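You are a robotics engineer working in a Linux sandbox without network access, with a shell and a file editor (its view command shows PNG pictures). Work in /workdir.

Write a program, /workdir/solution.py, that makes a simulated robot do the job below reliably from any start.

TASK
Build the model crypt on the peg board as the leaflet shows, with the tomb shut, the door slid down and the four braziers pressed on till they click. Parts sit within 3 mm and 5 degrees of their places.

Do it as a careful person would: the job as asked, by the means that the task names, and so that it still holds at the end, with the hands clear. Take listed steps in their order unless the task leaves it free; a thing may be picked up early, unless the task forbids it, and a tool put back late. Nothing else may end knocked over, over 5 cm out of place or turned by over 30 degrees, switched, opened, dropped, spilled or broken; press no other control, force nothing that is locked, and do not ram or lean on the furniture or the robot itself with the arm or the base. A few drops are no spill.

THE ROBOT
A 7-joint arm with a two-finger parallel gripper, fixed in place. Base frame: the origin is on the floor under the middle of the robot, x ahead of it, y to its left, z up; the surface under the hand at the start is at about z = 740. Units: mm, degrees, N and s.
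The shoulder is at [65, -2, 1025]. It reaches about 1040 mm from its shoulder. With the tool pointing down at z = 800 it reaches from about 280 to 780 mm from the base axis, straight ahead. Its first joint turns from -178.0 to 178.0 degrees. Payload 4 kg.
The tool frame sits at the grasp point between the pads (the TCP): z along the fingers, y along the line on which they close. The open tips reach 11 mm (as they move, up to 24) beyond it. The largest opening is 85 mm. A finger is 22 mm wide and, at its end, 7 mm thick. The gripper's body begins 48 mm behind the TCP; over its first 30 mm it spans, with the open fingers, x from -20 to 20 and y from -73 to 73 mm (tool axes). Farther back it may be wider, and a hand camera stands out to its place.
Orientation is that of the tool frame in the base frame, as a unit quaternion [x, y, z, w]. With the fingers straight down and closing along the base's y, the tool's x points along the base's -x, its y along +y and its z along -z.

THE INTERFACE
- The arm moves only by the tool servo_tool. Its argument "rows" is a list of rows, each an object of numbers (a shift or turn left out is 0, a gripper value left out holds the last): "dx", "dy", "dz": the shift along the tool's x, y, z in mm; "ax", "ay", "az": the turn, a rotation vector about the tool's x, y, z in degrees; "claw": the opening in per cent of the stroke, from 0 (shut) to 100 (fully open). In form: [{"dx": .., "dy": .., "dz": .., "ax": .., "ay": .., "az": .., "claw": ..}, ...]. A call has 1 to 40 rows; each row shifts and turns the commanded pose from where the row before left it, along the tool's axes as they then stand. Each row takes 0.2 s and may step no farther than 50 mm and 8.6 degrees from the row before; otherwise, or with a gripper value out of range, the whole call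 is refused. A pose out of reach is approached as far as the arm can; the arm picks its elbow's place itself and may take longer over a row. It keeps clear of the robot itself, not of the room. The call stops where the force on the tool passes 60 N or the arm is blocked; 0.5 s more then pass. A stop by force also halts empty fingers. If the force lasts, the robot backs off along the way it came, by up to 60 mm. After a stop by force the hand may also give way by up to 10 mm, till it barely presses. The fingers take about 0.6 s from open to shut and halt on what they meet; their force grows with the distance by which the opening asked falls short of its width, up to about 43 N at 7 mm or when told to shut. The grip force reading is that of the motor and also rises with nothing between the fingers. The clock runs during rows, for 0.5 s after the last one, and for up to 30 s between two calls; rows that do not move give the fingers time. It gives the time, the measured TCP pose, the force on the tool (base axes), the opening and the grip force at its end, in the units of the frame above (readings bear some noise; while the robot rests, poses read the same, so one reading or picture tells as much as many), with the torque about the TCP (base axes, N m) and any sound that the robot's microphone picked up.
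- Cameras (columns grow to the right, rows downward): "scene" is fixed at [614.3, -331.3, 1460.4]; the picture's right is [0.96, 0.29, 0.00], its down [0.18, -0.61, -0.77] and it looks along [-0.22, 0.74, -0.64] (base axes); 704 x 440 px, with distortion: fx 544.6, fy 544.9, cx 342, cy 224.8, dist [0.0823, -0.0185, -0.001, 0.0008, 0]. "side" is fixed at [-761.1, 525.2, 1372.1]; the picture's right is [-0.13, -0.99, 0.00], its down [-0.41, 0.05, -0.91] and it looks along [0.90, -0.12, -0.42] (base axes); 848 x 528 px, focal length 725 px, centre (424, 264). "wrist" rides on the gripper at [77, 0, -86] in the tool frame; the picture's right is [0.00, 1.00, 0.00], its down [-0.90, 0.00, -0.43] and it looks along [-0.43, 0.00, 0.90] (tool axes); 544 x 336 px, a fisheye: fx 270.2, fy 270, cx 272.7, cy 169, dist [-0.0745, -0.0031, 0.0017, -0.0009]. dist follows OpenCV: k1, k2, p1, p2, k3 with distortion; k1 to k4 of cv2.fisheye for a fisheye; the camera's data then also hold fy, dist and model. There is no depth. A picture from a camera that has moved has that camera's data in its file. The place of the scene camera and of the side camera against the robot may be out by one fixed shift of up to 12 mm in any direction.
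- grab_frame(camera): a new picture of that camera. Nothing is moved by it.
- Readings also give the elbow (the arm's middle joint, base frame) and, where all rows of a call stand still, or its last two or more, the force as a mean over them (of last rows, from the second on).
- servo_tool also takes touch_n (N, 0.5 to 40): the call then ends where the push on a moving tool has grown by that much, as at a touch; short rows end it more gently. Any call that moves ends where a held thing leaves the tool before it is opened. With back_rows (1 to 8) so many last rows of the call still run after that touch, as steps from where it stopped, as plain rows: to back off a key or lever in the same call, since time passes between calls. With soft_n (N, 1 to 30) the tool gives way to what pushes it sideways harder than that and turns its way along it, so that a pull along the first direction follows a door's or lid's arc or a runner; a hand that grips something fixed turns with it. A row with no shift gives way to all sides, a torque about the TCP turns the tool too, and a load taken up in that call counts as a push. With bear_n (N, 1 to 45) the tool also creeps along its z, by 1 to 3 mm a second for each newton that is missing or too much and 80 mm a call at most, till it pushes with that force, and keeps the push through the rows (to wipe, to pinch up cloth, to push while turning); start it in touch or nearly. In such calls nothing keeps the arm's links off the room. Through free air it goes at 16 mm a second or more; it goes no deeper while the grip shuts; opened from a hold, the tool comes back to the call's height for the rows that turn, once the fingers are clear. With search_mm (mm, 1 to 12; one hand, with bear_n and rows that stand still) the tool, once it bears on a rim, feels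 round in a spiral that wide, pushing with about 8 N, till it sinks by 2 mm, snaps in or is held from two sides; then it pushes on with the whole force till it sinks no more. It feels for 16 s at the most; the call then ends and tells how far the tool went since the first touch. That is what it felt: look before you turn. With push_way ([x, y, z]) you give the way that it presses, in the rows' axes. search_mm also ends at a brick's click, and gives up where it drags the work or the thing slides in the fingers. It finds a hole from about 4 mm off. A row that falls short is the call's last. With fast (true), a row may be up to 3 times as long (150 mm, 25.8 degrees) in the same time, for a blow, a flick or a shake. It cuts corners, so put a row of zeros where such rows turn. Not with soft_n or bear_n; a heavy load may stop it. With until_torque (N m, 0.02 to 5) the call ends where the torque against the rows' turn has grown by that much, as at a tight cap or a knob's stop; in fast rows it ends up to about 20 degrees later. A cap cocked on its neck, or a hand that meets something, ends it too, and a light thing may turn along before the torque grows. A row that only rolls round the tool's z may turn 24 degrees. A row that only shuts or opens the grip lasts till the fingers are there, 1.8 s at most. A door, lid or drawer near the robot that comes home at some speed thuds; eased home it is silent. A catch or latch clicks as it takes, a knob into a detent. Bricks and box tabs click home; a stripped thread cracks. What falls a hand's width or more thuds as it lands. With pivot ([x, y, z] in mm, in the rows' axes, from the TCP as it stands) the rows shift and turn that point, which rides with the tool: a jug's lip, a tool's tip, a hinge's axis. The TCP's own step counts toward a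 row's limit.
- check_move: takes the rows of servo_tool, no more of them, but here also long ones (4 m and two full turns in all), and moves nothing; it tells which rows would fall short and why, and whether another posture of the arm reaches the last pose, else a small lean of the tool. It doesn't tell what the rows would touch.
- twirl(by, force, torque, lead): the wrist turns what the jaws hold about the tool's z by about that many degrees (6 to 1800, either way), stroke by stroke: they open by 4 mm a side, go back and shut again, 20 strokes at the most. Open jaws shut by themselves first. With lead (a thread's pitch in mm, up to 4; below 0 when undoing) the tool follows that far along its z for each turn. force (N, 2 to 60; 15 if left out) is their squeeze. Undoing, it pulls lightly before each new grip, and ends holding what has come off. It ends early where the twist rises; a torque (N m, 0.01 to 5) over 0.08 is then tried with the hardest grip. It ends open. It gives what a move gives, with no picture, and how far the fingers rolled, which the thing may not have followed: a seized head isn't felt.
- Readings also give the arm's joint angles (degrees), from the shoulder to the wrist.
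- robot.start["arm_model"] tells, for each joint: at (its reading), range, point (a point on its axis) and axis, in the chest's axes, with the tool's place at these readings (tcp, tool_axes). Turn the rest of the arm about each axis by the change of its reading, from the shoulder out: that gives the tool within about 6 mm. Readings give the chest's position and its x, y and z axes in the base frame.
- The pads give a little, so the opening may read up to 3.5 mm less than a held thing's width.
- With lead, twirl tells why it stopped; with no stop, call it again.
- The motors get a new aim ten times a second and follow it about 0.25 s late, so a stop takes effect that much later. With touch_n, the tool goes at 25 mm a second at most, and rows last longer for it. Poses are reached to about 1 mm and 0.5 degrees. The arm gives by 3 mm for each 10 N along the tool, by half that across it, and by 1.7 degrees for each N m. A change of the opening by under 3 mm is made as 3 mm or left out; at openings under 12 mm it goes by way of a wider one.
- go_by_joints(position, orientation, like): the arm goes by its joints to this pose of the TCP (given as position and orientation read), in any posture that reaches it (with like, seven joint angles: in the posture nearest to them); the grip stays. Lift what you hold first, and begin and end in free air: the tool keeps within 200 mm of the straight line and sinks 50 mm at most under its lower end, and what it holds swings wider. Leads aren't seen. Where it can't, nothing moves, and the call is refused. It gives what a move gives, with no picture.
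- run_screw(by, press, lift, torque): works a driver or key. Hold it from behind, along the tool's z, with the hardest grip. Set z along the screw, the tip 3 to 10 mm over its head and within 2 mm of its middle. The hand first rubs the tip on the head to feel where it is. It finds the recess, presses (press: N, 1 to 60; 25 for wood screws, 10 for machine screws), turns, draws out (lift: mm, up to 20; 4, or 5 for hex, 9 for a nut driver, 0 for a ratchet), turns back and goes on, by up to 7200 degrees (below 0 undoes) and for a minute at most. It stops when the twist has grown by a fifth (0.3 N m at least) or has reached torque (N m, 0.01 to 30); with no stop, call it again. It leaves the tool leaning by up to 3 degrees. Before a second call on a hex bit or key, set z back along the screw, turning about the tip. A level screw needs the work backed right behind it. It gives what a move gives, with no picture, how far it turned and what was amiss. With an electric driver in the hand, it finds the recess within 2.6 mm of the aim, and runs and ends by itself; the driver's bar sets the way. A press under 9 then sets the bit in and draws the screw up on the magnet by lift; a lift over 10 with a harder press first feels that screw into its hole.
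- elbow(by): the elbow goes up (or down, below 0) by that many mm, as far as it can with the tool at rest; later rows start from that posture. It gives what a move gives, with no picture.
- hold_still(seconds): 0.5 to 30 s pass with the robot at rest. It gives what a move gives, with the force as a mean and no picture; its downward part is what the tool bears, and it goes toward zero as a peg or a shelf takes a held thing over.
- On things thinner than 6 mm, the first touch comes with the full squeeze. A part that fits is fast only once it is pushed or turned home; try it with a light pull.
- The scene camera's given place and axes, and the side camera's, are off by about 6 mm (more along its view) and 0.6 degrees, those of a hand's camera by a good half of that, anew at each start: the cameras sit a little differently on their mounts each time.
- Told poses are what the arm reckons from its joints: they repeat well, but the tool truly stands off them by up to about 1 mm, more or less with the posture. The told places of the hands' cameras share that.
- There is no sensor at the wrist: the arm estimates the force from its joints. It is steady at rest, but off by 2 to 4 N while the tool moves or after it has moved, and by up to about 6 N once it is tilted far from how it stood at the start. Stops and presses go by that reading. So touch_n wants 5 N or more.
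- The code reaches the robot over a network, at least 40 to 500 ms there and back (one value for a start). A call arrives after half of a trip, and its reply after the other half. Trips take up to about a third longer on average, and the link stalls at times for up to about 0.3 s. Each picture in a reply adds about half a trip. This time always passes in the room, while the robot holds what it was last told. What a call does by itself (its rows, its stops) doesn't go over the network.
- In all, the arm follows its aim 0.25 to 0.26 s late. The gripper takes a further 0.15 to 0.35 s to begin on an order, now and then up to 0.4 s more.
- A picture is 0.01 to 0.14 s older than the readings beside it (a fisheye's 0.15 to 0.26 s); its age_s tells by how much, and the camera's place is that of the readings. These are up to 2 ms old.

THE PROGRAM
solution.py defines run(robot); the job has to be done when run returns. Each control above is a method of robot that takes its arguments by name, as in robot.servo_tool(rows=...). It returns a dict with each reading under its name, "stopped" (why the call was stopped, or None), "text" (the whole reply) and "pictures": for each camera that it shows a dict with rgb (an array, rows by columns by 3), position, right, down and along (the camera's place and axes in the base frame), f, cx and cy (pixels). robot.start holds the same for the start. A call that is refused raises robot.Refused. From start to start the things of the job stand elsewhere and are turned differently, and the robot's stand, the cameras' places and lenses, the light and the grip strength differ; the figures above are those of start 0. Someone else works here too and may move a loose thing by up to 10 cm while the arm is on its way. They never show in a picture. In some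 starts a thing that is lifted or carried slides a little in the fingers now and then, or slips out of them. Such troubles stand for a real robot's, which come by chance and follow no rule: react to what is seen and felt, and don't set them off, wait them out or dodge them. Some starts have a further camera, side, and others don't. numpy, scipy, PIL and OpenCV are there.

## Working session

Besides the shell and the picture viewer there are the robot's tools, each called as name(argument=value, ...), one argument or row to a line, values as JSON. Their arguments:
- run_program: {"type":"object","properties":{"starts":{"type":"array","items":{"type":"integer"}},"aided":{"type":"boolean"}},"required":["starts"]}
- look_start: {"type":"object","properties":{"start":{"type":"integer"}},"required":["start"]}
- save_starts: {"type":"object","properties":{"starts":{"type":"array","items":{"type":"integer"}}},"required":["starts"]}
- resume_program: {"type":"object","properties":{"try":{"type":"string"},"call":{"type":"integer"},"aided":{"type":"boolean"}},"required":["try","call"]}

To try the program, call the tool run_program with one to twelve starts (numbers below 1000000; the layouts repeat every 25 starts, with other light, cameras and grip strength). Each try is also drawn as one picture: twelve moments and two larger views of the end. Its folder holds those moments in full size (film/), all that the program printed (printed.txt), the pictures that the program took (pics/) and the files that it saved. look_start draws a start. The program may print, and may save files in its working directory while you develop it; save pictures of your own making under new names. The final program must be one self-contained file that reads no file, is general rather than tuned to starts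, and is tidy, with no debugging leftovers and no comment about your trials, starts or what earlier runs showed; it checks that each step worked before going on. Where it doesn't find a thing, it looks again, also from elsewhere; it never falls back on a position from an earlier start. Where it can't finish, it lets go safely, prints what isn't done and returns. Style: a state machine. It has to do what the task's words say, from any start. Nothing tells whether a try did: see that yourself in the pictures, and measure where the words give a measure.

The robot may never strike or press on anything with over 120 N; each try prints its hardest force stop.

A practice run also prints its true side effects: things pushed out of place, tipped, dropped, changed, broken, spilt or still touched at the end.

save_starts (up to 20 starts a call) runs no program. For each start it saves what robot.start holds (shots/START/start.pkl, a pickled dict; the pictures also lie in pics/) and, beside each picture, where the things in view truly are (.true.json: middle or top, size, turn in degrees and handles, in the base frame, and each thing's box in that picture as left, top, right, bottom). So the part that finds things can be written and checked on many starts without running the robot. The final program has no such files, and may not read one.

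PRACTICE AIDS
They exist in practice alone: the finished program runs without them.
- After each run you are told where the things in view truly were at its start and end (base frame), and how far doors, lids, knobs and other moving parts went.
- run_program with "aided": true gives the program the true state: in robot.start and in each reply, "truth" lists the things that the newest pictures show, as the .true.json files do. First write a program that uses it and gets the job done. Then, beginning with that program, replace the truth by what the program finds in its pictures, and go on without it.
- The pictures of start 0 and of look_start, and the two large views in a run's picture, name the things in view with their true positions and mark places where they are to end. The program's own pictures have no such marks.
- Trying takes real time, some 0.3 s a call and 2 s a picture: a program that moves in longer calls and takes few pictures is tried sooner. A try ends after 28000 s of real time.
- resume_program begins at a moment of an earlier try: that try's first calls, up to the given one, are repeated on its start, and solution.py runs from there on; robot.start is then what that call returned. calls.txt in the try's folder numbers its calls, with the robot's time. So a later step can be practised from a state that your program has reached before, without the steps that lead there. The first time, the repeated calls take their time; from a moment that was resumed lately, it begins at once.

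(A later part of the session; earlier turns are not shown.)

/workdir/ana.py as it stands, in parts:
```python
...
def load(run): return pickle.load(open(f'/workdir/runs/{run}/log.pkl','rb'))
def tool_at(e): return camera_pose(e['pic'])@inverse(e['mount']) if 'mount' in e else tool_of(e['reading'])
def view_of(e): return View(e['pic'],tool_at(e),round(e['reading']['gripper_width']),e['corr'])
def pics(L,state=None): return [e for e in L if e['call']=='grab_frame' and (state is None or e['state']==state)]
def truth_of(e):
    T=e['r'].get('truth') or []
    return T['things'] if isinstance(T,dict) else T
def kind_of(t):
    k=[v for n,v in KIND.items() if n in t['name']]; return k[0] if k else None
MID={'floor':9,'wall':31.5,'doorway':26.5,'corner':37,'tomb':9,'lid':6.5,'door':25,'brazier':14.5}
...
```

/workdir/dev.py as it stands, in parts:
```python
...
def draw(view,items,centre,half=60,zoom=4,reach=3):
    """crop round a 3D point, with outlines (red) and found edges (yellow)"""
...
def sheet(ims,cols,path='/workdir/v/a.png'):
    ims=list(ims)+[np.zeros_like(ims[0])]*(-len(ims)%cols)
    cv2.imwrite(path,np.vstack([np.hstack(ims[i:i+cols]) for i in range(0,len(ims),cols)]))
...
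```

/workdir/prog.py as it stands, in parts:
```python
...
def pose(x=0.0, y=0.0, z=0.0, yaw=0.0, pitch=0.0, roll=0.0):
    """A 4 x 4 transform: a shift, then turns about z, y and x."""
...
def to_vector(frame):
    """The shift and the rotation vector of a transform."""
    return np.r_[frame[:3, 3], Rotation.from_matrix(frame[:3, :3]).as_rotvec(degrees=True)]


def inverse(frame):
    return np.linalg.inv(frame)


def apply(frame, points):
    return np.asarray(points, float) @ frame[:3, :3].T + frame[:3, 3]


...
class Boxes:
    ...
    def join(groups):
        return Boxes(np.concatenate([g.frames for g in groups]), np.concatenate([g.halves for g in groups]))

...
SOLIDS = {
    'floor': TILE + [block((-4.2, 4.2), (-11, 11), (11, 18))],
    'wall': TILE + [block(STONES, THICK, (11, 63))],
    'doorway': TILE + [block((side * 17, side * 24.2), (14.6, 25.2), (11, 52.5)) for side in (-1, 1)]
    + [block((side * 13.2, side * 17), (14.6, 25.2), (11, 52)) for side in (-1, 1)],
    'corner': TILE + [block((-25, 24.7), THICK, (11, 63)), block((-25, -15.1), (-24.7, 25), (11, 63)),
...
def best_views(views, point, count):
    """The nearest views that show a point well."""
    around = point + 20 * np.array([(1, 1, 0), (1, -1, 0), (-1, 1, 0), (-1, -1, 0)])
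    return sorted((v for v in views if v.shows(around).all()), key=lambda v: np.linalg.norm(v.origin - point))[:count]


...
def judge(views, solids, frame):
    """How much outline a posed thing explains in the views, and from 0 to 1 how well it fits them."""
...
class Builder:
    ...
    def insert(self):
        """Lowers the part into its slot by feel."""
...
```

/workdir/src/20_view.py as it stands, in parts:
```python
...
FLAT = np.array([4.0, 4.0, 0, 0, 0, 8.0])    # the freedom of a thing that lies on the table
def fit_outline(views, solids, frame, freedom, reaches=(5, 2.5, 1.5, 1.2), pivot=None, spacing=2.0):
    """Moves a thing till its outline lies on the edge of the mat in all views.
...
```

```bash
cd /workdir && cat src/50_plan.py; cat tail.py spies.py build.py; cat ana.py dev.py brief.py
```

```text
# ---------------------------------------------------------------- planning

RISE = 100.0         # the height over its place at which a part is carried
PLAY = 6.0           # the room between each open finger and the part
MOST_TILT = 55.0     # of the tool, from upright
TILTS = np.arange(-52.5, 53, 7.5)
SKEWS = (0, -15, 15, -30, 30)

# Where a part can be pinched: a point, the turn of the closing line from the part's y, the width there,
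# how far past the point the finger tips may go, and a cost for the less sure holds.
Site = namedtuple('Site', 'point yaw width depth cost')
BY_THE_BASE = [Site((0, 0, 9), yaw, 2 * EDGE, 7, 3) for yaw in (0, 90)]
SITES = {
    'floor': BY_THE_BASE,
    'wall': [Site((0, WALL_Y, 52), 0, 11, 13, 0), Site((0, WALL_Y, 50), 90, 50, 12, 1)] + BY_THE_BASE,
    'doorway': [Site((0, WALL_Y, 42), 90, 50, 12, 0)] + BY_THE_BASE
    + [Site((side * 20, WALL_Y, 42), 0, 11, 12, 3) for side in (-1, 1)],
    'corner': [Site((along, WALL_Y, 52), 0, 11, 13, along / 20) for along in (9, 15, 20)]
    + [Site((-WALL_Y, -along, 52), 90, 11, 13, along / 20) for along in (9, 15, 20)]
    + [Site((0, WALL_Y, 50), 90, 50, 12, 3), Site((-WALL_Y, 0, 50), 0, 50, 12, 3)] + BY_THE_BASE,
    'tomb': [Site((0, 0, 11), 90, 24, 8, 0), Site((0, 0, 11), 0, 42, 8, 0.5)],
    'lid': [Site((0, 0, 8), 90, 26, 5.5, 0), Site((0, 0, 8), 0, 44, 5.5, 0.5)],
    'door': [Site((0, 0, 46), 0, 11, 8, 0), Site((0, 0, 45), 90, 49, 3, 3)],
    'brazier': [Site((0, 0, 14), yaw, 18, 7, 0) for yaw in range(0, 180, 30)],
}
PAD_SPOTS = [(1.0, 0, 0.0), (1.0, 5, 0.3), (1.0, -5, 0.3), (0.7, 5, 0.8), (0.7, -5, 0.8), (0.55, 7, 1.6),
             (0.55, -7, 1.6)]    # the share of a site's depth, the shift across the pads, the cost
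LIKE_TURNS = {'tomb': (0, 180), 'lid': (0, 180), 'door': (0, 180), 'brazier': range(0, 360, 15)}

# The tool's pose in the part's frame, as the fingers come down and once they have shut and squared the part.
Grasp = namedtuple('Grasp', 'entry opening pose width cost')
Move = namedtuple('Move', 'cost part grasp target')


def seats(slot, board):
    """The poses that a part may have in its slot."""
    return [board @ pose(slot.x, slot.y, slot.z, slot.yaw + turn) for turn in LIKE_TURNS.get(slot.kind, [0])]


def grasps(part, skews):
    """All ways of pinching a part from above as it lies, with the fingers askew to it by the given angles."""
    for site in SITES[part.kind]:
        frame = pose(*site.point, yaw=site.yaw)
        up = part.pose[2, :3] @ frame[:3, :3]
        if abs(up[1]) < 0.2:
            frame = frame @ pose(pitch=np.degrees(np.arctan2(up[0], up[2])))
            for tilt, (share, shift, cost), turn in itertools.product(TILTS, PAD_SPOTS, (0, 180)):
                tool = pose(pitch=180 + tilt) @ pose(shift, 0, share * site.depth - tip_reach(site.width), turn)
                for skew in skews:
                    opening = min(FULLY_OPEN, site.width + 2 * PLAY + 0.65 * abs(skew))
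                    yield Grasp(frame @ pose(yaw=skew) @ tool, opening, frame @ tool, site.width,
                                site.cost + cost + (2 + abs(skew) / 10) * bool(skew))


class Planner:
    """Finds grasps, places to set things down, and ways for the hand through the known world."""

    def __init__(self, world):
        self.world = world

    def efforts(self, tools, widths):
        """The cost of holding a part at each of some tool poses; infinite where it can't be done."""
        tilt = np.degrees(np.arccos(np.clip(-tools[:, 2, 2], -1, 1)))
        lowest = tools[:, 2, 3].copy()
        for width in set(widths):
            lowest[widths == width] += (tools[widths == width, 2, :3] @ hand_corners(width).T).min(1)
        good = (tilt < MOST_TILT) & (np.abs(tools[:, 2, 1]) < 0.2) & (lowest > self.world.table + 1.5)
        return np.where(good, strain(tools) + (tilt / 25) ** 1.5, np.inf)

    @staticmethod
    def descent(tool, opening, width):
        """The room that the hand takes up as it comes down to a tool pose and shuts; None if out of reach."""
        way = np.array([raised(tool, height) for height in (0, 12, 25, 45, 70, RISE)])
        if np.isinf(strain(way)).any() or distance(way[2], tool)[1] > 0.1:
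            return None
        return Boxes.join([hand_boxes(width).at(tool), hand_boxes(opening).at(way), hand_boxes(FULLY_OPEN).at(way[-1])])

    def crowding(self, tool, opening, width, obstacles):
        """The cost of coming down to a tool pose between obstacles; infinite where the hand would touch them."""
        hand = self.descent(tool, opening, width)
        gap = hand.gap(obstacles) if hand else 0
        return 3 * (1 - gap / 10) ** 2 if gap >= 1 else np.inf

    def moves(self, part, targets, obstacles, skews=(0,)):
        """Ways of taking a part to the target poses, the cheapest first and one to each."""
        options = list(grasps(part, skews))
        if not options or not targets:
            return
        entries, _, tools, widths, costs = map(np.array, zip(*options))
        costs = costs + self.efforts(part.pose @ entries, widths)
        usable = np.isfinite(costs)
        if not usable.any():
            return
        options = list(itertools.compress(options, usable))
        costs = costs[usable] + [self.efforts(target @ tools[usable], widths[usable]) for target in targets]
        own = Boxes.around(part.solids)

        @functools.lru_cache(maxsize=None)
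        def picking(k):
            grasp = options[k]
            if hand_boxes(grasp.opening).at(grasp.entry).gap(own) < 2.5:
                return np.inf
            return self.crowding(part.pose @ grasp.entry, grasp.opening, grasp.width, obstacles)

        found, given = {}, set()
        for number in np.argsort(costs, axis=None)[:np.isfinite(costs).sum()]:
            t, k = divmod(int(number), len(options))
            for ready in sorted(found, key=lambda ready: found[ready].cost):
                if found[ready].cost <= costs[t, k] + 0.1:
                    given.add(ready)
                    yield found.pop(ready)
            bound = found[t].cost if t in found else np.inf
            if t not in given and costs[t, k] + picking(k) < bound:
                grasp = options[k]
                cost = costs[t, k] + picking(k) \
                    + self.crowding(targets[t] @ grasp.pose, grasp.width + 2 * PLAY, grasp.width, obstacles)
                if cost < bound:
                    found[t] = Move(cost, part, grasp, targets[t])
        yield from sorted(found.values(), key=lambda move: move.cost)

    def free_spots(self, part, keep_clear=()):
        """A few spots on the bare mat, within easy reach, where there is room to set a part down."""
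        world = self.world
        free = world.bare.copy()
        for thing in world.things(but=[part]):
            free &= footprint(thing.solids, thing.pose, free.shape) == 0
        room = CELL * cv2.distanceTransform(np.uint8(free), cv2.DIST_L2, 5)
        places = MAP_CORNER + CELL * np.moveaxis(np.indices(free.shape)[::-1], 0, -1)
        radius = np.linalg.norm(places - SHOULDER[:2], axis=-1)
        merit = np.minimum(room, 80) - 0.12 * np.abs(radius - 480) \
            - 0.02 * np.linalg.norm(places - world.board[:2, 3], axis=-1)
        merit[(room < 45) | (radius < 320) | (radius > 700)] = -np.inf
        for other in keep_clear:
            merit[np.linalg.norm(places - other.place[:2], axis=-1) < 200] = -np.inf
        spots = []
        while len(spots) < 3 and np.isfinite(merit.max()):
            spots.append(places[np.unravel_index(merit.argmax(), merit.shape)])
            merit[np.linalg.norm(places - spots[-1], axis=-1) < 80] = -np.inf
        return spots

    def rests(self, kind, spots):
        """Lists of the poses in which a part can be left at the spots, the most upright rests first."""
        rests = resting_poses(kind)
        rests = rests[:1] if kind == 'brazier' else rests[kind == 'door':]
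        middles = [apply(rest, np.mean([solid.centre for solid in SOLIDS[kind]], 0)) for rest in rests]
        choices = [[pose(x, y, self.world.table, yaw) @ pose(*-middle[:2]) @ rest
                    for x, y in spots for yaw in range(0, 360, 30)] for rest, middle in zip(rests, middles)]
        return sorted(filter(None, choices), key=lambda poses: -poses[0][2, 2])

    def stage(self, part, goals, obstacles, keep_clear=()):
        """A move to the bare mat after which a part can reach one of the goals, or be turned more upright."""
        choices = self.rests(part.kind, self.free_spots(part, keep_clear))
        for targets in choices:
            better = [frame for frames in choices for frame in frames if frame[2, 2] > targets[0][2, 2] + 0.3]
            for move in self.moves(part, targets, obstacles, SKEWS):
                staged = Part(part.kind, move.target)
                if not goals or any(next(self.moves(staged, then, obstacles), None) for then in (goals, better)):
                    return move
        return None

    def make_room(self, part, goals, caution, keep_clear=()):
        """A move that takes away a loose part which keeps the hand from another."""
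        world = self.world
        move = self.stage(part, goals, world.obstacles(world.loose, caution=caution), keep_clear)
        if move is None or len(keep_clear) > 2:
            return None
        hand = self.descent(part.pose @ move.grasp.entry, move.grasp.opening, move.grasp.width)
        keep_clear = (*keep_clear, part)
        for other in world.loose:
            if other not in keep_clear and not other.in_stand and hand.gap(other.boxes(caution)) < 1:
                return self.stage(other, [], world.obstacles([other], caution=caution), keep_clear) \
                    or self.make_room(other, [], caution, keep_clear)
        return None

    def next_move(self, slot):
        """The next move toward filling a slot, and whether it leads into that slot; None if there is none."""
        goals = seats(slot, self.world.board)
        parts = [part for part in self.world.loose if part.kind == slot.kind]
        for caution in (1.0, 0.2):
            obstacles = {part: self.world.obstacles([part], caution=caution) for part in parts}
            for direct, find in ((True, lambda part: next(self.moves(part, goals, obstacles[part]), None)),
                                 (False, lambda part: self.stage(part, goals, obstacles[part])),
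                                 (False, lambda part: self.make_room(part, goals, caution))):
                moves = list(filter(None, map(find, parts)))
                if moves:
                    return min(moves, key=lambda move: move.cost), direct
        return None, False

    def route(self, start, goal, boxes):
        """Tool poses that lead the boxes round the hand from one pose to another, clear of all things."""
        obstacles = self.world.obstacles(floor=80)
        wanted = min(15, boxes.at([start, goal]).gap(obstacles, 20) - 2)

        def vias(tool):
            inward = around_shoulder(430, bearing(tool[:3, 3]), self.world.table + 320) - tool[:3, 3]
            return [[], [raised(tool, 60)], [raised(tool, 150)], [raised(tool, 40), leaned(pose(*inward) @ tool)]]

        ways = [sweep([start] + first + last[::-1] + [goal]) for first in vias(start) for last in vias(goal)]
        best, best_gap = None, -np.inf
        for way in sorted(ways, key=len):
            gap = boxes.at(way).gap(obstacles, 20)
            if gap >= wanted:
                return way
            if gap > best_gap:
                best, best_gap = way, gap
        return best


def sweep(stations):
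    """Tool poses a row apart that lead through the stations as the joints would."""
    way = []
    for start, goal in zip(stations, stations[1:]):
        first, last = joints_for(start), joints_for(goal)
        fine = [tool_pose(first + share * (last - first)) for share in np.linspace(0, 1, 9)]
        rows = 8 * max(max(np.divide(distance(a, b), (38, 7.5))) for a, b in zip(fine, fine[1:]))
        way += [tool_pose(first + share * (last - first)) for share in np.linspace(0, 1, int(rows) + 2)[1:-1]]
        way.append(goal)
    return way




# ======================= DEV TAIL =======================
import pickle, time, traceback, copy
np.set_printoptions(precision=2, suppress=True, linewidth=200)
_LOG = []; _TXT = []; _B = [None]; _STATE = ['']
def _say(*a):
    _TXT.append(' '.join(str(x) for x in a))
class _Robot:
    def __init__(s, robot): s._r = robot; s.start = robot.start; s.Refused = robot.Refused; s.n = 0
    def __getattr__(s, name):
        f = getattr(s._r, name)
        def g(**kw):
            b = _B[0]; s.n += 1
            r = f(**kw)
            rec = dict(aim=b.arm.aim.copy(), n=s.n, state=_STATE[0], call=name, kw={k: v for k, v in kw.items() if k != 'rows'}, nrows=len(kw.get('rows', ())), r={k: v for k, v in r.items() if k not in ('text', 'pictures')})
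            if name == 'grab_frame':
                rec.update(mount=b.arm.mount, reading={k: v for k, v in b.arm.reading.items() if k not in ('text', 'pictures', 'truth')}, pic=r['pictures'][kw['camera']], corr=b.arm.correction.copy(), board=copy.copy(b.world.board), hold=copy.copy(b.hold), load=b.arm.load, slot=b.slot and tuple(b.slot), seat=b.seat, table=b.world.table,
                           kind=b.move and b.move.part.kind, part=b.move and b.move.part.pose.copy(), grasp=b.move and tuple(b.move.grasp), target=b.move and b.move.target, built=[(tuple(k), v) for k, v in b.world.built.items()])
            _LOG.append(rec)
            if name != 'grab_frame' and (r['stopped'] or r.get('heard') or (_STATE[0] in ('insert',) and 0)):
                e = ''
                if b.arm.load and b.seat is not None:
                    T = pose(*r['position']); T[:3, :3] = Rotation.from_quat(r['orientation']).as_matrix()
                    D = inverse(b.world.board @ b.seat) @ T @ inverse(b.hold); e = to_vector(D).round(1)
                _say('     ', s.n, rec['kw'].keys() - {'push_way', 'position', 'orientation', 'like'} or '', e, 'F', np.round(r.get('mean force', r['contact_force']), 0), 'w', r['gripper_width'], (r['stopped'] or '').replace('stopped in row', 'r').replace('the force on the tool changed by as much as was asked', 'touch').replace('it sank and bears again, or is held from two sides', 'sank').split('; the commanded')[0][:110], r.get('heard', ''))
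            return r
        return g
def _wrap(name):
    f = getattr(Builder, name)
    def g(self):
        _STATE[0] = name; t = time.process_time()
        try:
            out = f(self)
        except Exception as e:
            _say(self.arm.robot.n, name, 'RAISED', type(e).__name__, [f'{x.name}:{x.lineno}' for x in traceback.extract_tb(e.__traceback__)][1:], e); raise
        x = ''
        if name == 'choose' and self.move and self.slot:
            T = self.move.part.pose @ self.move.grasp.entry
            x = f"{SLOTS.index(self.slot)} {self.move.part.kind} {'direct' if self.seat is not None else 'STAGE'} cost {self.move.cost:.1f} w {self.move.grasp.width} tilt {np.degrees(np.arccos(-T[2, 2])):.0f} at {self.move.part.place.round()}"
        if name in ('survey', 'find_board') and self.world.board is not None:
            x = f"board {self.world.board[:3, 3]} {np.degrees(np.arctan2(self.world.board[1, 0], self.world.board[0, 0])):.2f} loose {len(self.world.loose)} missing {self.world.missing()}"
            _LOG.append(dict(state=name, call='world', world=dict(table=self.world.table, board=self.world.board.copy(), loose=[(p.kind, p.pose.copy(), p.quality) for p in self.world.loose], bare=np.packbits(self.world.bare), other=[([s.corners for s in t.solids], t.pose, t.margin) for t in self.world.leaflets + self.world.clutter], nleaf=len(self.world.leaflets))))
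        _say(self.arm.robot.n, f"t{self.arm.reading['t']:.0f}", name, '->', out.name, f'({time.process_time() - t:.1f}s)', 'j3 %.0f' % self.arm.reading['joint angles'][2], x)
        return out
    setattr(Builder, name, g)
for _s in State:
    if _s is not State.DONE: _wrap(_s.name.lower())
def _spy(owner, name, show):
    f = getattr(owner, name) if owner else globals()[name]
    def g(*a, **k):
        out = f(*a, **k); t = show(out, *a, **k)
        if t: _say('      ~', name, t)
        return out
    setattr(owner, name, g) if owner else globals().__setitem__(name, g)
exec(SPIES) if 'SPIES' in globals() else None
def run(robot):
    b = _B[0] = Builder(_Robot(robot))
    try:
        b.run()
    except Exception:
        print(traceback.format_exc()[-600:])
    finally:
        open('log.txt', 'w').write('\n'.join(_TXT) + '\n'); pickle.dump(_LOG, open('log.pkl', 'wb'))
        print('t', b.arm.reading['t'], 'surveys', b.surveys, 'tries', sum(b.tries.values()))
_spy(None, 'best_part', lambda o, v, g: _STATE[0] not in ('survey', 'find_board') and (f'{o.kind} q {o.quality:.2f} moved {np.round(distance(g[0].pose, o.pose), 1)}' if o else 'none'))
_spy(World, 'disturbed', lambda o, *a: o and 'True')
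_spy(Appearance, 'follow', lambda o, s, v, g, w: (lambda m: o[1] - m > 0.2 and f'{m:.2f} -> {o[1]:.2f} {to_vector(inverse(o[0]) @ g).round(1)}')(s.match(v, v.tool @ inverse(g))))
import glob, sys
src=''.join(open(f).read() for f in sorted(glob.glob('/workdir/src/*.py'))).rstrip()+'\n'
if 'final' not in sys.argv:
    src+=open('/workdir/tail.py').read().replace("exec(SPIES) if 'SPIES' in globals() else None",open('/workdir/spies.py').read())
open('/workdir/solution.py','w').write(src)
from dev import *
import os
def load(run): return pickle.load(open(f'/workdir/runs/{run}/log.pkl','rb'))
def tool_at(e): return camera_pose(e['pic'])@inverse(e['mount']) if 'mount' in e else tool_of(e['reading'])
def view_of(e): return View(e['pic'],tool_at(e),round(e['reading']['gripper_width']),e['corr'])
def pics(L,state=None): return [e for e in L if e['call']=='grab_frame' and (state is None or e['state']==state)]
def truth_of(e):
    T=e['r'].get('truth') or []
    return T['things'] if isinstance(T,dict) else T
def kind_of(t):
    k=[v for n,v in KIND.items() if n in t['name']]; return k[0] if k else None
MID={'floor':9,'wall':31.5,'doorway':26.5,'corner':37,'tomb':9,'lid':6.5,'door':25,'brazier':14.5}
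def true_offset(e,frame):
    """true centre of the part of e's kind, in the given believed frame, less the nominal; tilt, yaw difference"""
    c=apply(frame,[0,0,MID[e['kind']]]); T=[t for t in truth_of(e) if kind_of(t)==e['kind']]
    if not T: return None
    t=min(T,key=lambda t:np.linalg.norm(t['centre']-c))
    return np.r_[t['centre']-c,t['tilt']-np.degrees(np.arccos(np.clip(frame[2,2],-1,1))),(t['yaw']-yaw_of(frame)+90)%180-90]
def held(e): return tool_at(e)@inverse(e['hold'])
def crypt_solids(e):
    return BOARD+[Solid(apply(F,s.corners),s.material) for sl,F in e['built'] for s in SOLIDS[sl[0]]]
"""dev helpers: load the concatenated program as a module"""
import glob, types, pickle, json, sys, time
import numpy as np, cv2
np.set_printoptions(precision=2,suppress=True,linewidth=200)
src=''.join(open(f).read() for f in sorted(glob.glob('/workdir/src/*.py')))
open('/workdir/prog.py','w').write(src.rstrip()+'\n')
from prog import *
import prog
def tool_of(r):
    T=pose(*r['position']); T[:3,:3]=Rotation.from_quat(r['orientation']).as_matrix(); return T
def logviews(path,corr=np.eye(4)):
    return [(n,View(c,tool_of(r),r['gripper_width'],corr)) for n,c,r in pickle.load(open(path,'rb')) if c.get('model')=='fisheye']
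def draw(view,items,centre,half=60,zoom=4,reach=3):
    """crop round a 3D point, with outlines (red) and found edges (yellow)"""
    c=view.project(centre); h=int(half*270/np.linalg.norm(np.asarray(centre)-view.origin)); n=zoom*100; k=n/(2*h)
    M=np.float32([[k,0,n/2-k*c[0]],[0,k,n/2-k*c[1]]])
    im=cv2.warpAffine(np.uint8(np.clip(view.rgb[...,::-1]*(0.6+0.4*view.open[...,None])*1.15,0,255)),M,(n,n),flags=cv2.INTER_CUBIC)
    for solids,frame in items:
        p,px,nm=view.outline(solids,frame,2.0)
        if not len(p): continue
        o,_=view.mat_edges(px,nm,reach)
        for q,d,e in zip(px,nm,o):
            cv2.circle(im,tuple(np.int32((M@[*q,1])*8)),8,(0,0,255),-1,cv2.LINE_AA,3)
            if np.isfinite(e): cv2.circle(im,tuple(np.int32((M@[*(q+e*d),1])*8)),8,(0,255,255),-1,cv2.LINE_AA,3)
    return im
def sheet(ims,cols,path='/workdir/v/a.png'):
    ims=list(ims)+[np.zeros_like(ims[0])]*(-len(ims)%cols)
    cv2.imwrite(path,np.vstack([np.hstack(ims[i:i+cols]) for i in range(0,len(ims),cols)]))
def yaw_of(T): return np.degrees(np.arctan2(T[1,0],T[0,0]))
KIND={'floor':'floor','wall':'wall','doorway':'doorway','corner':'corner','model tomb':'tomb','lid':'lid','plank':'door','brazier':'brazier'}
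def true_parts(T):
    out=[]
    for t in T:
        k=[v for n,v in KIND.items() if n in t['name']]
        if not k: continue
        k=k[0]; x,y,z=t['centre']
        P=pose(x,y,749,t['yaw']+180)@pose(pitch=84)@pose(z=-14.5) if k=='brazier' else pose(x,y,744 if k=='door' else 740,t['yaw'])
        out.append((k,P))
    return out
def world_picture(W,n=780):
    im=np.zeros(W.bare.shape+(3,),np.uint8); im[W.bare]=(0,80,0)
    for L,c in ((W.leaflets,(200,200,200)),(W.crypt(),(128,128,128)),(W.clutter,None),(W.loose,(255,200,0))):
        for p in L:
            h=p.solids[0].half[2]*2; S=[block((0,200),p.solids[0].corners[[0,1],1],(0,1))] if L is W.leaflets else p.solids
            im[footprint(S,p.pose,W.bare.shape)>0]=c or ((80,160,200) if h<7 else (0,0,255) if h>90 else (255,0,255))
    return cv2.resize(im[::-1],(n,n),interpolation=cv2.INTER_AREA)
import sys,re
# print only what is unusual in the logs
for run in sys.argv[1:]:
    print('==',run); last=None
    for l in open(f'/workdir/runs/{run}/log.txt'):
        l=l.rstrip()
        if ' choose -> APPROACH' in l: last=re.sub(r' t\d+ choose -> APPROACH \(.*?\) j3 -?\d+','',l); continue
        odd=('RAISED' in l or 'SURVEY' in l or 'survey ->' in l or 'find_board' in l or '~ follow' in l or 'none' in l or 'disturbed' in l or 'insert -> CARRY' in l or 'recover' in l or 'approach -> CHOOSE' in l or '!' in l
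             or (l.startswith('      ') and not l.strip().startswith('~') and not re.search(r'r \d+: (touch|sank)',l) and 'snap' not in l))
        if odd:
            if last: print('  ['+last+']'); last=None
            print(re.sub(r' j3 -?\d+','',l.strip())[:210])
```

```bash
cd /workdir && ls runs | tail -20 && python brief.py 014_start3 014_start9 014_start10 | cut -c1-220 | head -120
```

```text
009_start0
010_start0
011_start1
011_start11
011_start2
011_start20
011_start21
011_start3
011_start5
011_start8
012_start0
013_start0
014_start1
014_start10
014_start3
014_start4
014_start6
014_start7
014_start8
014_start9
== 014_start3
31 t57 find_board -> CHOOSE (35.4s) board [625.64 399.04 754.21] -41.26 loose 16 missing set()
  [210 8 corner direct cost 1.1 w 11 tilt 0 at [562. 221. 773.]]
216  [-114.9 -131.1   85.5    0.1    0.    -2.5] F [ 0. -2. -0.] w 0.0 r 7: the held thing left the tool
216 grip RAISED Dropped ['grip:1428', 'rise_from:1324', 'travel:1225', 'follow:1218', 'take:1201']
217   F [ 1. -0. -0.] w 0.0  thud, thud
217 t466 recover -> SURVEY (0.0s)
235 t494 survey -> CHOOSE (20.3s) board [625.64 399.04 754.21] -41.26 loose 7 missing {'brazier'}
  [274 9 corner direct cost 8.6 w 11 tilt 52 at [398. 350. 756.]]
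~ follow -0.02 -> 0.39 [12.6  0.2 -4.1  0.   0.3  0. ]
  [419 14 brazier direct cost 7.5 w 18 tilt 45 at [426. 322. 749.]]
421 t924 approach -> CHOOSE (0.2s)
  [421 14 brazier direct cost 7.7 w 18 tilt 45 at [422. 325. 749.]]
441 t968 choose -> SURVEY (0.0s)
459 t997 survey -> CHOOSE (10.5s) board [625.64 399.04 754.21] -41.26 loose 0 missing {'brazier'}
459 t997 choose -> SURVEY (0.0s)
477 t1032 survey -> CHOOSE (11.2s) board [625.64 399.04 754.21] -41.26 loose 0 missing {'brazier'}
477 t1032 choose -> SURVEY (0.0s)
495 t1068 survey -> CHOOSE (12.5s) board [625.64 399.04 754.21] -41.26 loose 0 missing {'brazier'}
495 t1068 choose -> SURVEY (0.0s)
513 t1104 survey -> CHOOSE (12.9s) board [625.64 399.04 754.21] -41.26 loose 0 missing {'brazier'}
513 t1104 choose -> SURVEY (0.0s)
531 t1142 survey -> CHOOSE (11.1s) board [625.64 399.04 754.21] -41.26 loose 0 missing {'brazier'}
531 t1142 choose -> SURVEY (0.0s)
549 t1178 survey -> CHOOSE (11.3s) board [625.64 399.04 754.21] -41.26 loose 0 missing {'brazier'}
549 t1178 choose -> SURVEY (0.0s)
567 t1215 survey -> CHOOSE (9.8s) board [625.64 399.04 754.21] -41.26 loose 0 missing {'brazier'}
567 t1215 choose -> SURVEY (0.0s)
585 t1251 survey -> CHOOSE (11.7s) board [625.64 399.04 754.21] -41.26 loose 0 missing {'brazier'}
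585 t1251 choose -> SURVEY (0.0s)
603 t1288 survey -> CHOOSE (13.8s) board [625.64 399.04 754.21] -41.26 loose 0 missing {'brazier'}
603 t1288 choose -> SURVEY (0.0s)
621 t1326 survey -> CHOOSE (13.0s) board [625.64 399.04 754.21] -41.26 loose 0 missing {'brazier'}
621 t1326 choose -> SURVEY (0.0s)
621 t1326 survey -> FINISH (0.0s) board [625.64 399.04 754.21] -41.26 loose 0 missing {'brazier'}
== 014_start9
31 t55 find_board -> CHOOSE (35.2s) board [528.56 388.45 754.11] -52.62 loose 16 missing {'doorway'}
  [31 0 floor direct cost 4.8 w 50.8 tilt 0 at [669.  87. 749.]]
~ disturbed True
33 t90 approach -> SURVEY (0.2s)
51 t120 survey -> CHOOSE (23.0s) board [528.56 388.45 754.11] -52.62 loose 16 missing {'doorway'}
  [89 2 lid direct cost 3.6 w 26 tilt 8 at [589.  24. 747.]]
100 insert RAISED Blocked ['insert:1451', 'come_down:1329', 'travel:1226']
101 t250 recover -> FINISH (0.0s)
== 014_start10
31 t50 find_board -> CHOOSE (31.4s) board [448.33 337.9  754.06] -53.41 loose 16 missing set()
  [31 0 floor direct cost 5.9 w 50.8 tilt 8 at [774. 210. 748.]]
~ follow 0.60 -> 0.92 [-1.3  0.1  2.7  0.   2.8 -0. ]
  [83 3 wall direct cost 0.0 w 11 tilt 0 at [381. 556. 756.]]
~ follow 0.15 -> 0.68 [-0.1  0.1  6.8  0.  -0.3 -0. ]
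100 t217 insert -> CARRY (0.1s)
~ follow 0.15 -> 0.68 [-0.3  0.   7.  -0.  -0.2 -0. ]
106 insert RAISED Blocked ['insert:1452', 'settle:1235']
107 t230 recover -> FINISH (0.0s)
```

```bash
cd /workdir && cat > /tmp/a1.py <<'E'
import sys; sys.path.insert(0,'/workdir')
from ana import *
L=load('014_start3')
for e in L:
    if e.get('n') and 208<=e['n']<=222:
        T=truth_of(e)
        print(e['n'],e['state'],e['call'],e['r'].get('position'),e['r'].get('gripper_width'),e['r'].get('finger_force'),e['r'].get('heard'),[(kind_of(t),np.round(t['centre']).tolist(),round(t['tilt'])) for t in T if kind_of(t) in('brazier','corner')] if e['n'] in (211,215,219,221) else '')
E
python /tmp/a1.py; ls runs/014_start3 runs/014_start3/film; sed -n 205,222p runs/014_start3/calls.txt | cut -c1-200
```

```text
208 release servo_tool [599.8, 477.8, 917.9] 23.1 0.0 None 
209 release servo_tool [599.8, 477.8, 917.5] 85.3 0.0 None 
210 release grab_frame None None None None 
211 approach servo_tool [567.2, 200.7, 903.5] 85.3 0.0 None [('corner', [622.0, 472.0, 791.0], 0), ('corner', [729.0, 255.0, 777.0], 0), ('corner', [576.0, 221.0, 777.0], 0), ('corner', [467.0, 745.0, 777.0], 0), ('brazier', [471.0, 223.0, 749.0], 84), ('brazier', [426.0, 266.0, 749.0], 84), ('brazier', [686.0, 69.0, 749.0], 84)]
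212 approach grab_frame None None None None 
213 grip servo_tool [568.8, 200.9, 802.9] 22.8 0.1 None 
214 grip servo_tool [568.9, 200.9, 803.1] 11.2 26.3 None 
215 grip grab_frame None None None None [('corner', [622.0, 472.0, 791.0], 0), ('corner', [729.0, 255.0, 777.0], 0), ('corner', [576.0, 221.0, 777.0], 0), ('corner', [467.0, 745.0, 777.0], 0), ('brazier', [471.0, 223.0, 749.0], 84), ('brazier', [426.0, 266.0, 749.0], 84), ('brazier', [686.0, 69.0, 749.0], 84)]
216 grip servo_tool [568.2, 200.7, 903.0] 0.0 22.2 None 
217 recover servo_tool [567.9, 200.5, 963.3] 0.0 21.7 thud, thud 
218 survey servo_tool [58.8, 392.3, 1044.5] 85.3 0.0 None 
219 survey grab_frame None None None None [('corner', [622.0, 472.0, 791.0], 0), ('corner', [729.0, 255.0, 777.0], 0), ('corner', [513.0, 152.0, 765.0], 90), ('corner', [467.0, 745.0, 777.0], 0), ('brazier', [471.0, 223.0, 749.0], 84), ('brazier', [426.0, 266.0, 749.0], 84), ('brazier', [686.0, 69.0, 749.0], 84)]
220 survey servo_tool [230.6, 353.1, 1044.2] 85.3 0.0 None 
221 survey grab_frame None None None None [('corner', [622.0, 472.0, 791.0], 0), ('corner', [729.0, 255.0, 777.0], 0), ('corner', [513.0, 152.0, 765.0], 90), ('corner', [467.0, 745.0, 777.0], 0), ('brazier', [471.0, 223.0, 749.0], 84), ('brazier', [426.0, 266.0, 749.0], 84), ('brazier', [686.0, 69.0, 749.0], 84)]
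222 survey servo_tool [368.7, 243.0, 1044.6] 85.3 0.0 None 
runs/014_start3:
calls.txt
film
film.png
log.pkl
log.txt
pics
printed.txt
solution.py

runs/014_start3/film:
00_0s.png
01_39s.png
02_106s.png
03_158s.png
04_225s.png
05_314s.png
06_437s.png
07_608s.png
08_852s.png
09_997s.png
10_1178s.png
11_1341s.png
205 441.8 s grab_frame
206 443.5 s servo_tool
207 443.7 s grab_frame
208 446.2 s servo_tool
209 448.1 s servo_tool
210 448.3 s grab_frame
211 453.1 s servo_tool
212 453.3 s grab_frame
213 459.4 s servo_tool
214 461.0 s servo_tool
215 461.2 s grab_frame
216 463.3 s servo_tool
217 465.9 s servo_tool
218 470.7 s servo_tool
219 470.9 s grab_frame
220 473.3 s servo_tool
221 473.5 s grab_frame
222 475.9 s servo_tool
```

```bash
cd /workdir && cat > /tmp/a1.py <<'E'
import sys; sys.path.insert(0,'/workdir')
from ana import *
L=load('014_start3')
for e in L:
    if e['call']=='world':
        print([(k,P[:3,3].round().tolist()) for k,P,q in e['world']['loose'] if k in('brazier','corner')])
        if len(e['world']['loose'])<3: break
P=pics(L)
ims=[cv2.resize(e['pic']['rgb'][...,::-1],None,fx=1,fy=1) for e in P if e['n'] in (212,215,221,223)]
sheet(ims,2)
E
python /tmp/a1.py; cat runs/014_start3/printed.txt | tail -5
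```

```text
[('brazier', [482.0, 217.0, 748.0]), ('brazier', [438.0, 268.0, 748.0]), ('brazier', [511.0, 162.0, 748.0]), ('brazier', [679.0, 58.0, 748.0]), ('corner', [729.0, 255.0, 740.0]), ('corner', [575.0, 221.0, 740.0]), ('corner', [316.0, 432.0, 740.0]), ('corner', [466.0, 746.0, 740.0])]
[('brazier', [679.0, 57.0, 748.0]), ('brazier', [483.0, 217.0, 748.0]), ('brazier', [438.0, 267.0, 748.0]), ('corner', [729.0, 256.0, 740.0]), ('corner', [466.0, 746.0, 740.0]), ('corner', [547.0, 165.0, 766.0])]
[]
Not in place: 1 x brazier
t 1340.7 surveys 12 tries 23
```

View /workdir/v/a.png

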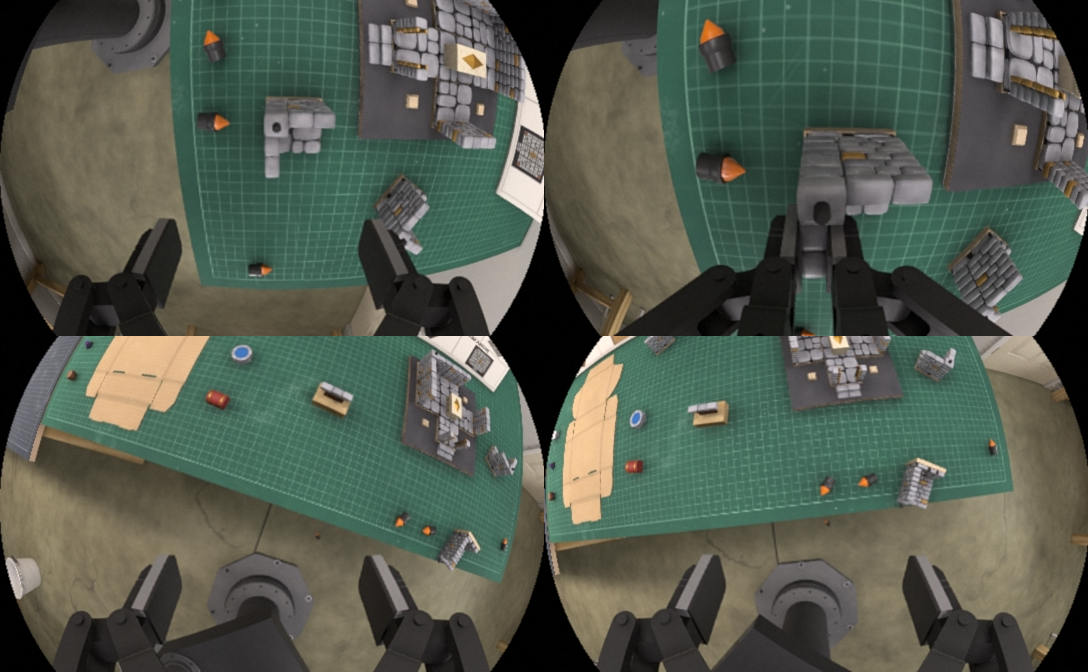

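```bash
cd /workdir && cat > /tmp/a2.py <<'E'
import sys; sys.path.insert(0,'/workdir')
from ana import *
L=load('014_start9')
W=[e for e in L if e['call']=='world'][0]['world']
P=pics(L,'find_board'); corr=pics(L,'approach')[0]['corr']
V=[]
for e in P:
    e['corr']=corr; V.append(view_of(e))
T=[t for e in P for t in truth_of(e) if kind_of(t)=='doorway'][0]
print(T['centre'],T['yaw'])
Ft=pose(*T['centre'][:2],W['table'],T['yaw'])
bv=best_views(V,Ft[:3,3],6)
for k in ('floor','doorway','wall'):
    for yaw in (0,90,180,270):
        f=fit_outline(bv[:3],SOLIDS[k],Ft@pose(yaw=yaw),FLAT,(5,3),spacing=3)
        print(k,yaw,np.round(judge(bv,SOLIDS[k],f.pose),2),round(f.share,2),to_vector(inverse(Ft)@f.pose).round(1))
v=view_of(pics(L,'approach')[0])
ims=[draw(x,[(SOLIDS['doorway'],Ft)],Ft[:3,3]+[0,0,20],70,3) for x in bv+[v]]
sheet(ims,4)
E
python /tmp/a2.py
```

```text
[668.0, 87.0, 766.0] -145.0
floor 0 [421.28   0.42] 0.68 [-0.6  1.2  0.   0.   0.  -0.7]
floor 90 [423.49   0.42] 0.68 [-0.6  1.2  0.   0.   0.  89.3]
floor 180 [423.14   0.42] 0.69 [ -0.6   1.1   0.    0.    0.  179.4]
floor 270 [424.67   0.42] 0.68 [ -0.6   1.2   0.   -0.   -0.  -90.7]
doorway 0 [395.97   0.27] 0.5 [-0.6  1.2  0.   0.   0.  -0.7]
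doorway 90 [338.25   0.26] 0.53 [-0.4  1.2  0.   0.   0.  89.8]
doorway 180 [264.35   0.22] 0.53 [ -0.6   1.1   0.    0.    0.  179.7]
doorway 270 [357.65   0.28] 0.51 [ -0.9   1.2   0.   -0.   -0.  -90.9]
wall 0 [336.29   0.25] 0.58 [-0.6  1.1  0.   0.   0.  -0.9]
wall 90 [262.87   0.2 ] 0.54 [-0.4  1.1  0.   0.   0.  89.4]
wall 180 [223.31   0.19] 0.54 [ -0.6   1.2   0.    0.    0.  179.5]
wall 270 [327.51   0.26] 0.51 [ -0.8   1.1   0.   -0.   -0.  -90.9]
```

View /workdir/v/a.png

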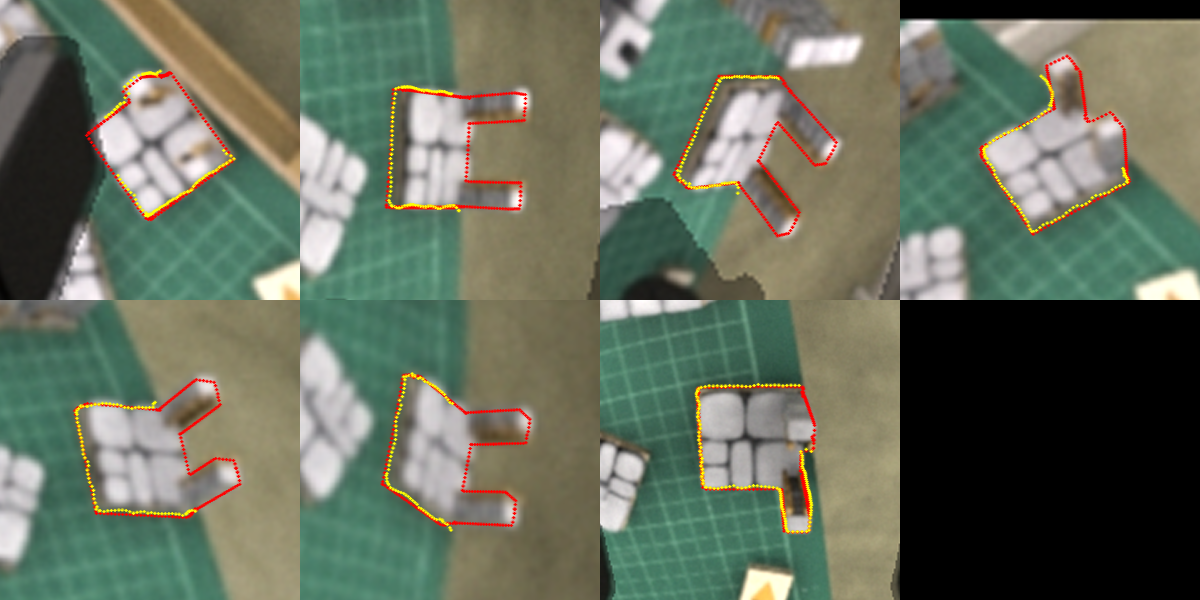

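```bash
cd /workdir && cat > /tmp/a3.py <<'E'
import sys; sys.path.insert(0,'/workdir')
from ana import *
for run in ['014_start%d'%s for s in (1,3,4,6,7,8,9,10)]:
    L=load(run); P=pics(L); base=None; out=[]; n=0; seen=0
    for e in P:
        if not e['load']: continue
        if e['state']=='grip' and (base is None or base[0]!=id(e['grasp']) ) and (base is None or not np.allclose(base[2],e['part']) or e['n']-base[3]>3):
            T=tool_at(e); c=apply(e['part'],[0,0,MID[e['kind']]])
            tt=[t for t in truth_of(e) if kind_of(t)==e['kind'] and np.linalg.norm(t['centre']-c)<15]
            base=(id(e['grasp']),apply(inverse(T),tt[0]['centre']) if tt else None,e['part'],e['n']); n+=1; seen+=bool(tt); last=np.zeros(3); continue
        if base[1] is None or e['state']=='insert': continue
        T=tool_at(e); c=apply(T,base[1])
        tt=[t for t in truth_of(e) if kind_of(t)==e['kind'] and np.linalg.norm(t['centre']-c)<30]
        if not tt: continue
        d=apply(inverse(T),tt[0]['centre'])-base[1]
        if np.linalg.norm(d-last)>2.0:
            out.append(f"   {e['n']} {e['state']} {e['kind']} d={d.round(1)} down={(-T[2,:3]).round(2)} tilt {tt[0]['tilt']:.0f} w {e['reading']['gripper_width']} f {e['reading']['finger_force']}")
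        last=d
    txt=open(f'/workdir/runs/{run}/log.txt').read()
    print(run,'grips',n,'with truth',seen,'drops',txt.count('RAISED Dropped')); print('\n'.join(out))
E
python /tmp/a3.py
```

```text
014_start1 grips 28 with truth 25 drops 6

014_start3 grips 22 with truth 22 drops 1
   393 carry brazier d=[ 1.5 -0.2  0.2] down=[0.81 0.   0.58] tilt 2 w 18.0 f 27.5
014_start4 grips 19 with truth 18 drops 0
   95 carry wall d=[0.1 0.5 7.8] down=[0.01 0.   1.  ] tilt 0 w 10.8 f 24.4
   392 carry brazier d=[ 1.7  0.6 -1.4] down=[ 0.81 -0.    0.59] tilt 1 w 18.0 f 24.0
014_start6 grips 21 with truth 19 drops 0

014_start7 grips 18 with truth 16 drops 0
   59 carry tomb d=[ 0.5 -2.2  1.7] down=[0. 0. 1.] tilt 1 w 24.0 f 24.4
   77 grip lid d=[-0.9  0.2  3.5] down=[ 0. -0.  1.] tilt 2 w 25.9 f 25.3
   96 carry wall d=[2.3 1.3 0.8] down=[ 0. -0.  1.] tilt 0 w 10.9 f 24.9
   133 carry wall d=[-2.8  1.1  6.8] down=[-0.26 -0.    0.97] tilt 2 w 10.9 f 25.0
   210 carry corner d=[-1.2  0.6  1.2] down=[ 0.01 -0.    1.  ] tilt 3 w 10.9 f 24.9
   231 carry corner d=[ 1.7  1.4 -0.1] down=[-0.  0.  1.] tilt 0 w 10.9 f 24.7
   253 carry corner d=[ 1.1 -1.8  2.3] down=[-0. -0.  1.] tilt 5 w 10.9 f 24.5
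   295 carry brazier d=[ 2.3 -0.3 -0.1] down=[ 0.81 -0.01  0.59] tilt 1 w 18.2 f 24.7
014_start8 grips 10 with truth 10 drops 0

014_start9 grips 3 with truth 2 drops 0

014_start10 grips 4 with truth 4 drops 0
   40 carry floor d=[-1.1 -0.2  2.6] down=[-0.13 -0.    0.99] tilt 3 w 50.8 f 32.5
   92 carry wall d=[-0.4  0.1  5.5] down=[0. 0. 1.] tilt 0 w 10.8 f 33.9
```

```bash
cd /workdir && python brief.py 014_start1 014_start8 | cut -c1-200 | grep -v "survey ->" | head -70
```

```text
== 014_start1
31 t52 find_board -> CHOOSE (33.6s) board [611.66 291.13 754.01] -32.95 loose 16 missing set()
  [47 0 floor STAGE cost 9.5 w 50.8 tilt 45 at [920. 172. 748.]]
54   F [-1.  1.  4.] w 26.8 r 8: the held thing left the tool
54 grip RAISED Blocked ['grip:1428', 'rise_from:1324', 'travel:1226']
55 recover RAISED Dropped ['recover:1485', 'follow:1218', 'take:1201']
56 t133 recover -> SURVEY (0.0s)
  [92 0 floor direct cost 4.8 w 50.8 tilt 0 at [602. -20. 748.]]
99  [ 162.5 -268.1   71.5    0.4    0.2  -56.5] F [-1.  0.  2.] w 37.6 r 6: the held thing left the tool
99 grip RAISED Blocked ['grip:1428', 'rise_from:1324', 'travel:1226']
100 recover RAISED Dropped ['recover:1485', 'follow:1218', 'take:1201']
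101 t244 recover -> SURVEY (0.0s)
  [119 0 floor direct cost 4.8 w 50.8 tilt 0 at [601. -20. 748.]]
125 grip RAISED Blocked ['grip:1416', 'settle:1235']
126 t312 recover -> SURVEY (0.0s)
  [166 1 tomb direct cost 0.9 w 24 tilt 0 at [441. 573. 749.]]
174  [ 149.8 -100.2   86.1    0.1   -0.    -5.1] F [1. 1. 3.] w 0.0 r 5: the held thing left the tool thud
174 carry RAISED Dropped ['carry:1435', 'go_to:1319', 'travel:1225', 'follow:1218', 'take:1201']
175 t413 recover -> SURVEY (0.0s)
  [329 8 corner direct cost 1.1 w 11 tilt 0 at [716.  -2. 772.]]
337  [ -26.2 -138.2   96.    -0.2    0.1   -7.5] F [ 2. -1.  1.] w 0.0 r 6: the held thing left the tool thud
337 carry RAISED Dropped ['carry:1435', 'go_to:1319', 'travel:1225', 'follow:1218', 'take:1201']
338 t729 recover -> SURVEY (0.0s)
  [356 8 corner direct cost 1.1 w 11 tilt 0 at [666. 128. 772.]]
~ follow 0.63 -> 0.84 [-1.1  0.1  1.  -0.   2.7  0. ]
  [454 12 brazier direct cost 7.2 w 18 tilt 52 at [578. 103. 749.]]
~ follow 0.21 -> 0.48 [-14.   -0.   11.9   0.    8.    0. ]
  [473 13 brazier direct cost 7.7 w 18 tilt 30 at [326. 347. 749.]]
481  [13.6 31.2 88.1 13.2  3.5 -5.4] F [ 0. -1.  3.] w 0.0 r 19: the held thing left the tool thud
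481 carry RAISED Dropped ['carry:1435', 'go_to:1319', 'travel:1225', 'follow:1218', 'take:1201']
482 t1045 recover -> SURVEY (0.0s)
  [537 14 brazier STAGE cost 1.5 w 18 tilt 0 at [246. 333. 749.]]
546   F [1. 1. 2.] w 0.0 r 5: the held thing left the tool thud
546 carry RAISED Dropped ['carry:1435', 'go_to:1319', 'travel:1225', 'follow:1218', 'take:1201']
547 t1181 recover -> SURVEY (0.0s)
== 014_start8
29 t60 find_board -> CHOOSE (32.6s) board [404.7  343.27 753.98] -134.52 loose 16 missing set()
  [220 10 corner STAGE cost 9.3 w 11 tilt 30 at [425. 779. 772.]]
~ disturbed True
222 t561 approach -> SURVEY (0.3s)
  [240 10 corner STAGE cost 8.9 w 11 tilt 30 at [425. 779. 772.]]
~ disturbed True
242 t624 approach -> SURVEY (0.2s)
  [260 10 corner STAGE cost 8.7 w 11 tilt 30 at [425. 779. 772.]]
~ disturbed True
262 t686 approach -> SURVEY (0.2s)
  [280 10 corner STAGE cost 9.0 w 11 tilt 30 at [425. 779. 772.]]
~ disturbed True
282 t746 approach -> SURVEY (0.2s)
  [300 10 corner STAGE cost 8.9 w 11 tilt 30 at [425. 780. 772.]]
~ disturbed True
302 t809 approach -> SURVEY (0.3s)
  [320 10 corner STAGE cost 8.9 w 11 tilt 30 at [425. 779. 772.]]
~ disturbed True
322 t877 approach -> SURVEY (0.3s)
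  [340 10 corner STAGE cost 8.8 w 11 tilt 30 at [425. 779. 772.]]
~ disturbed True
342 t944 approach -> SURVEY (0.3s)
  [360 10 corner STAGE cost 8.8 w 11 tilt 30 at [424. 780. 772.]]
~ disturbed True
362 t1008 approach -> SURVEY (0.2s)
```

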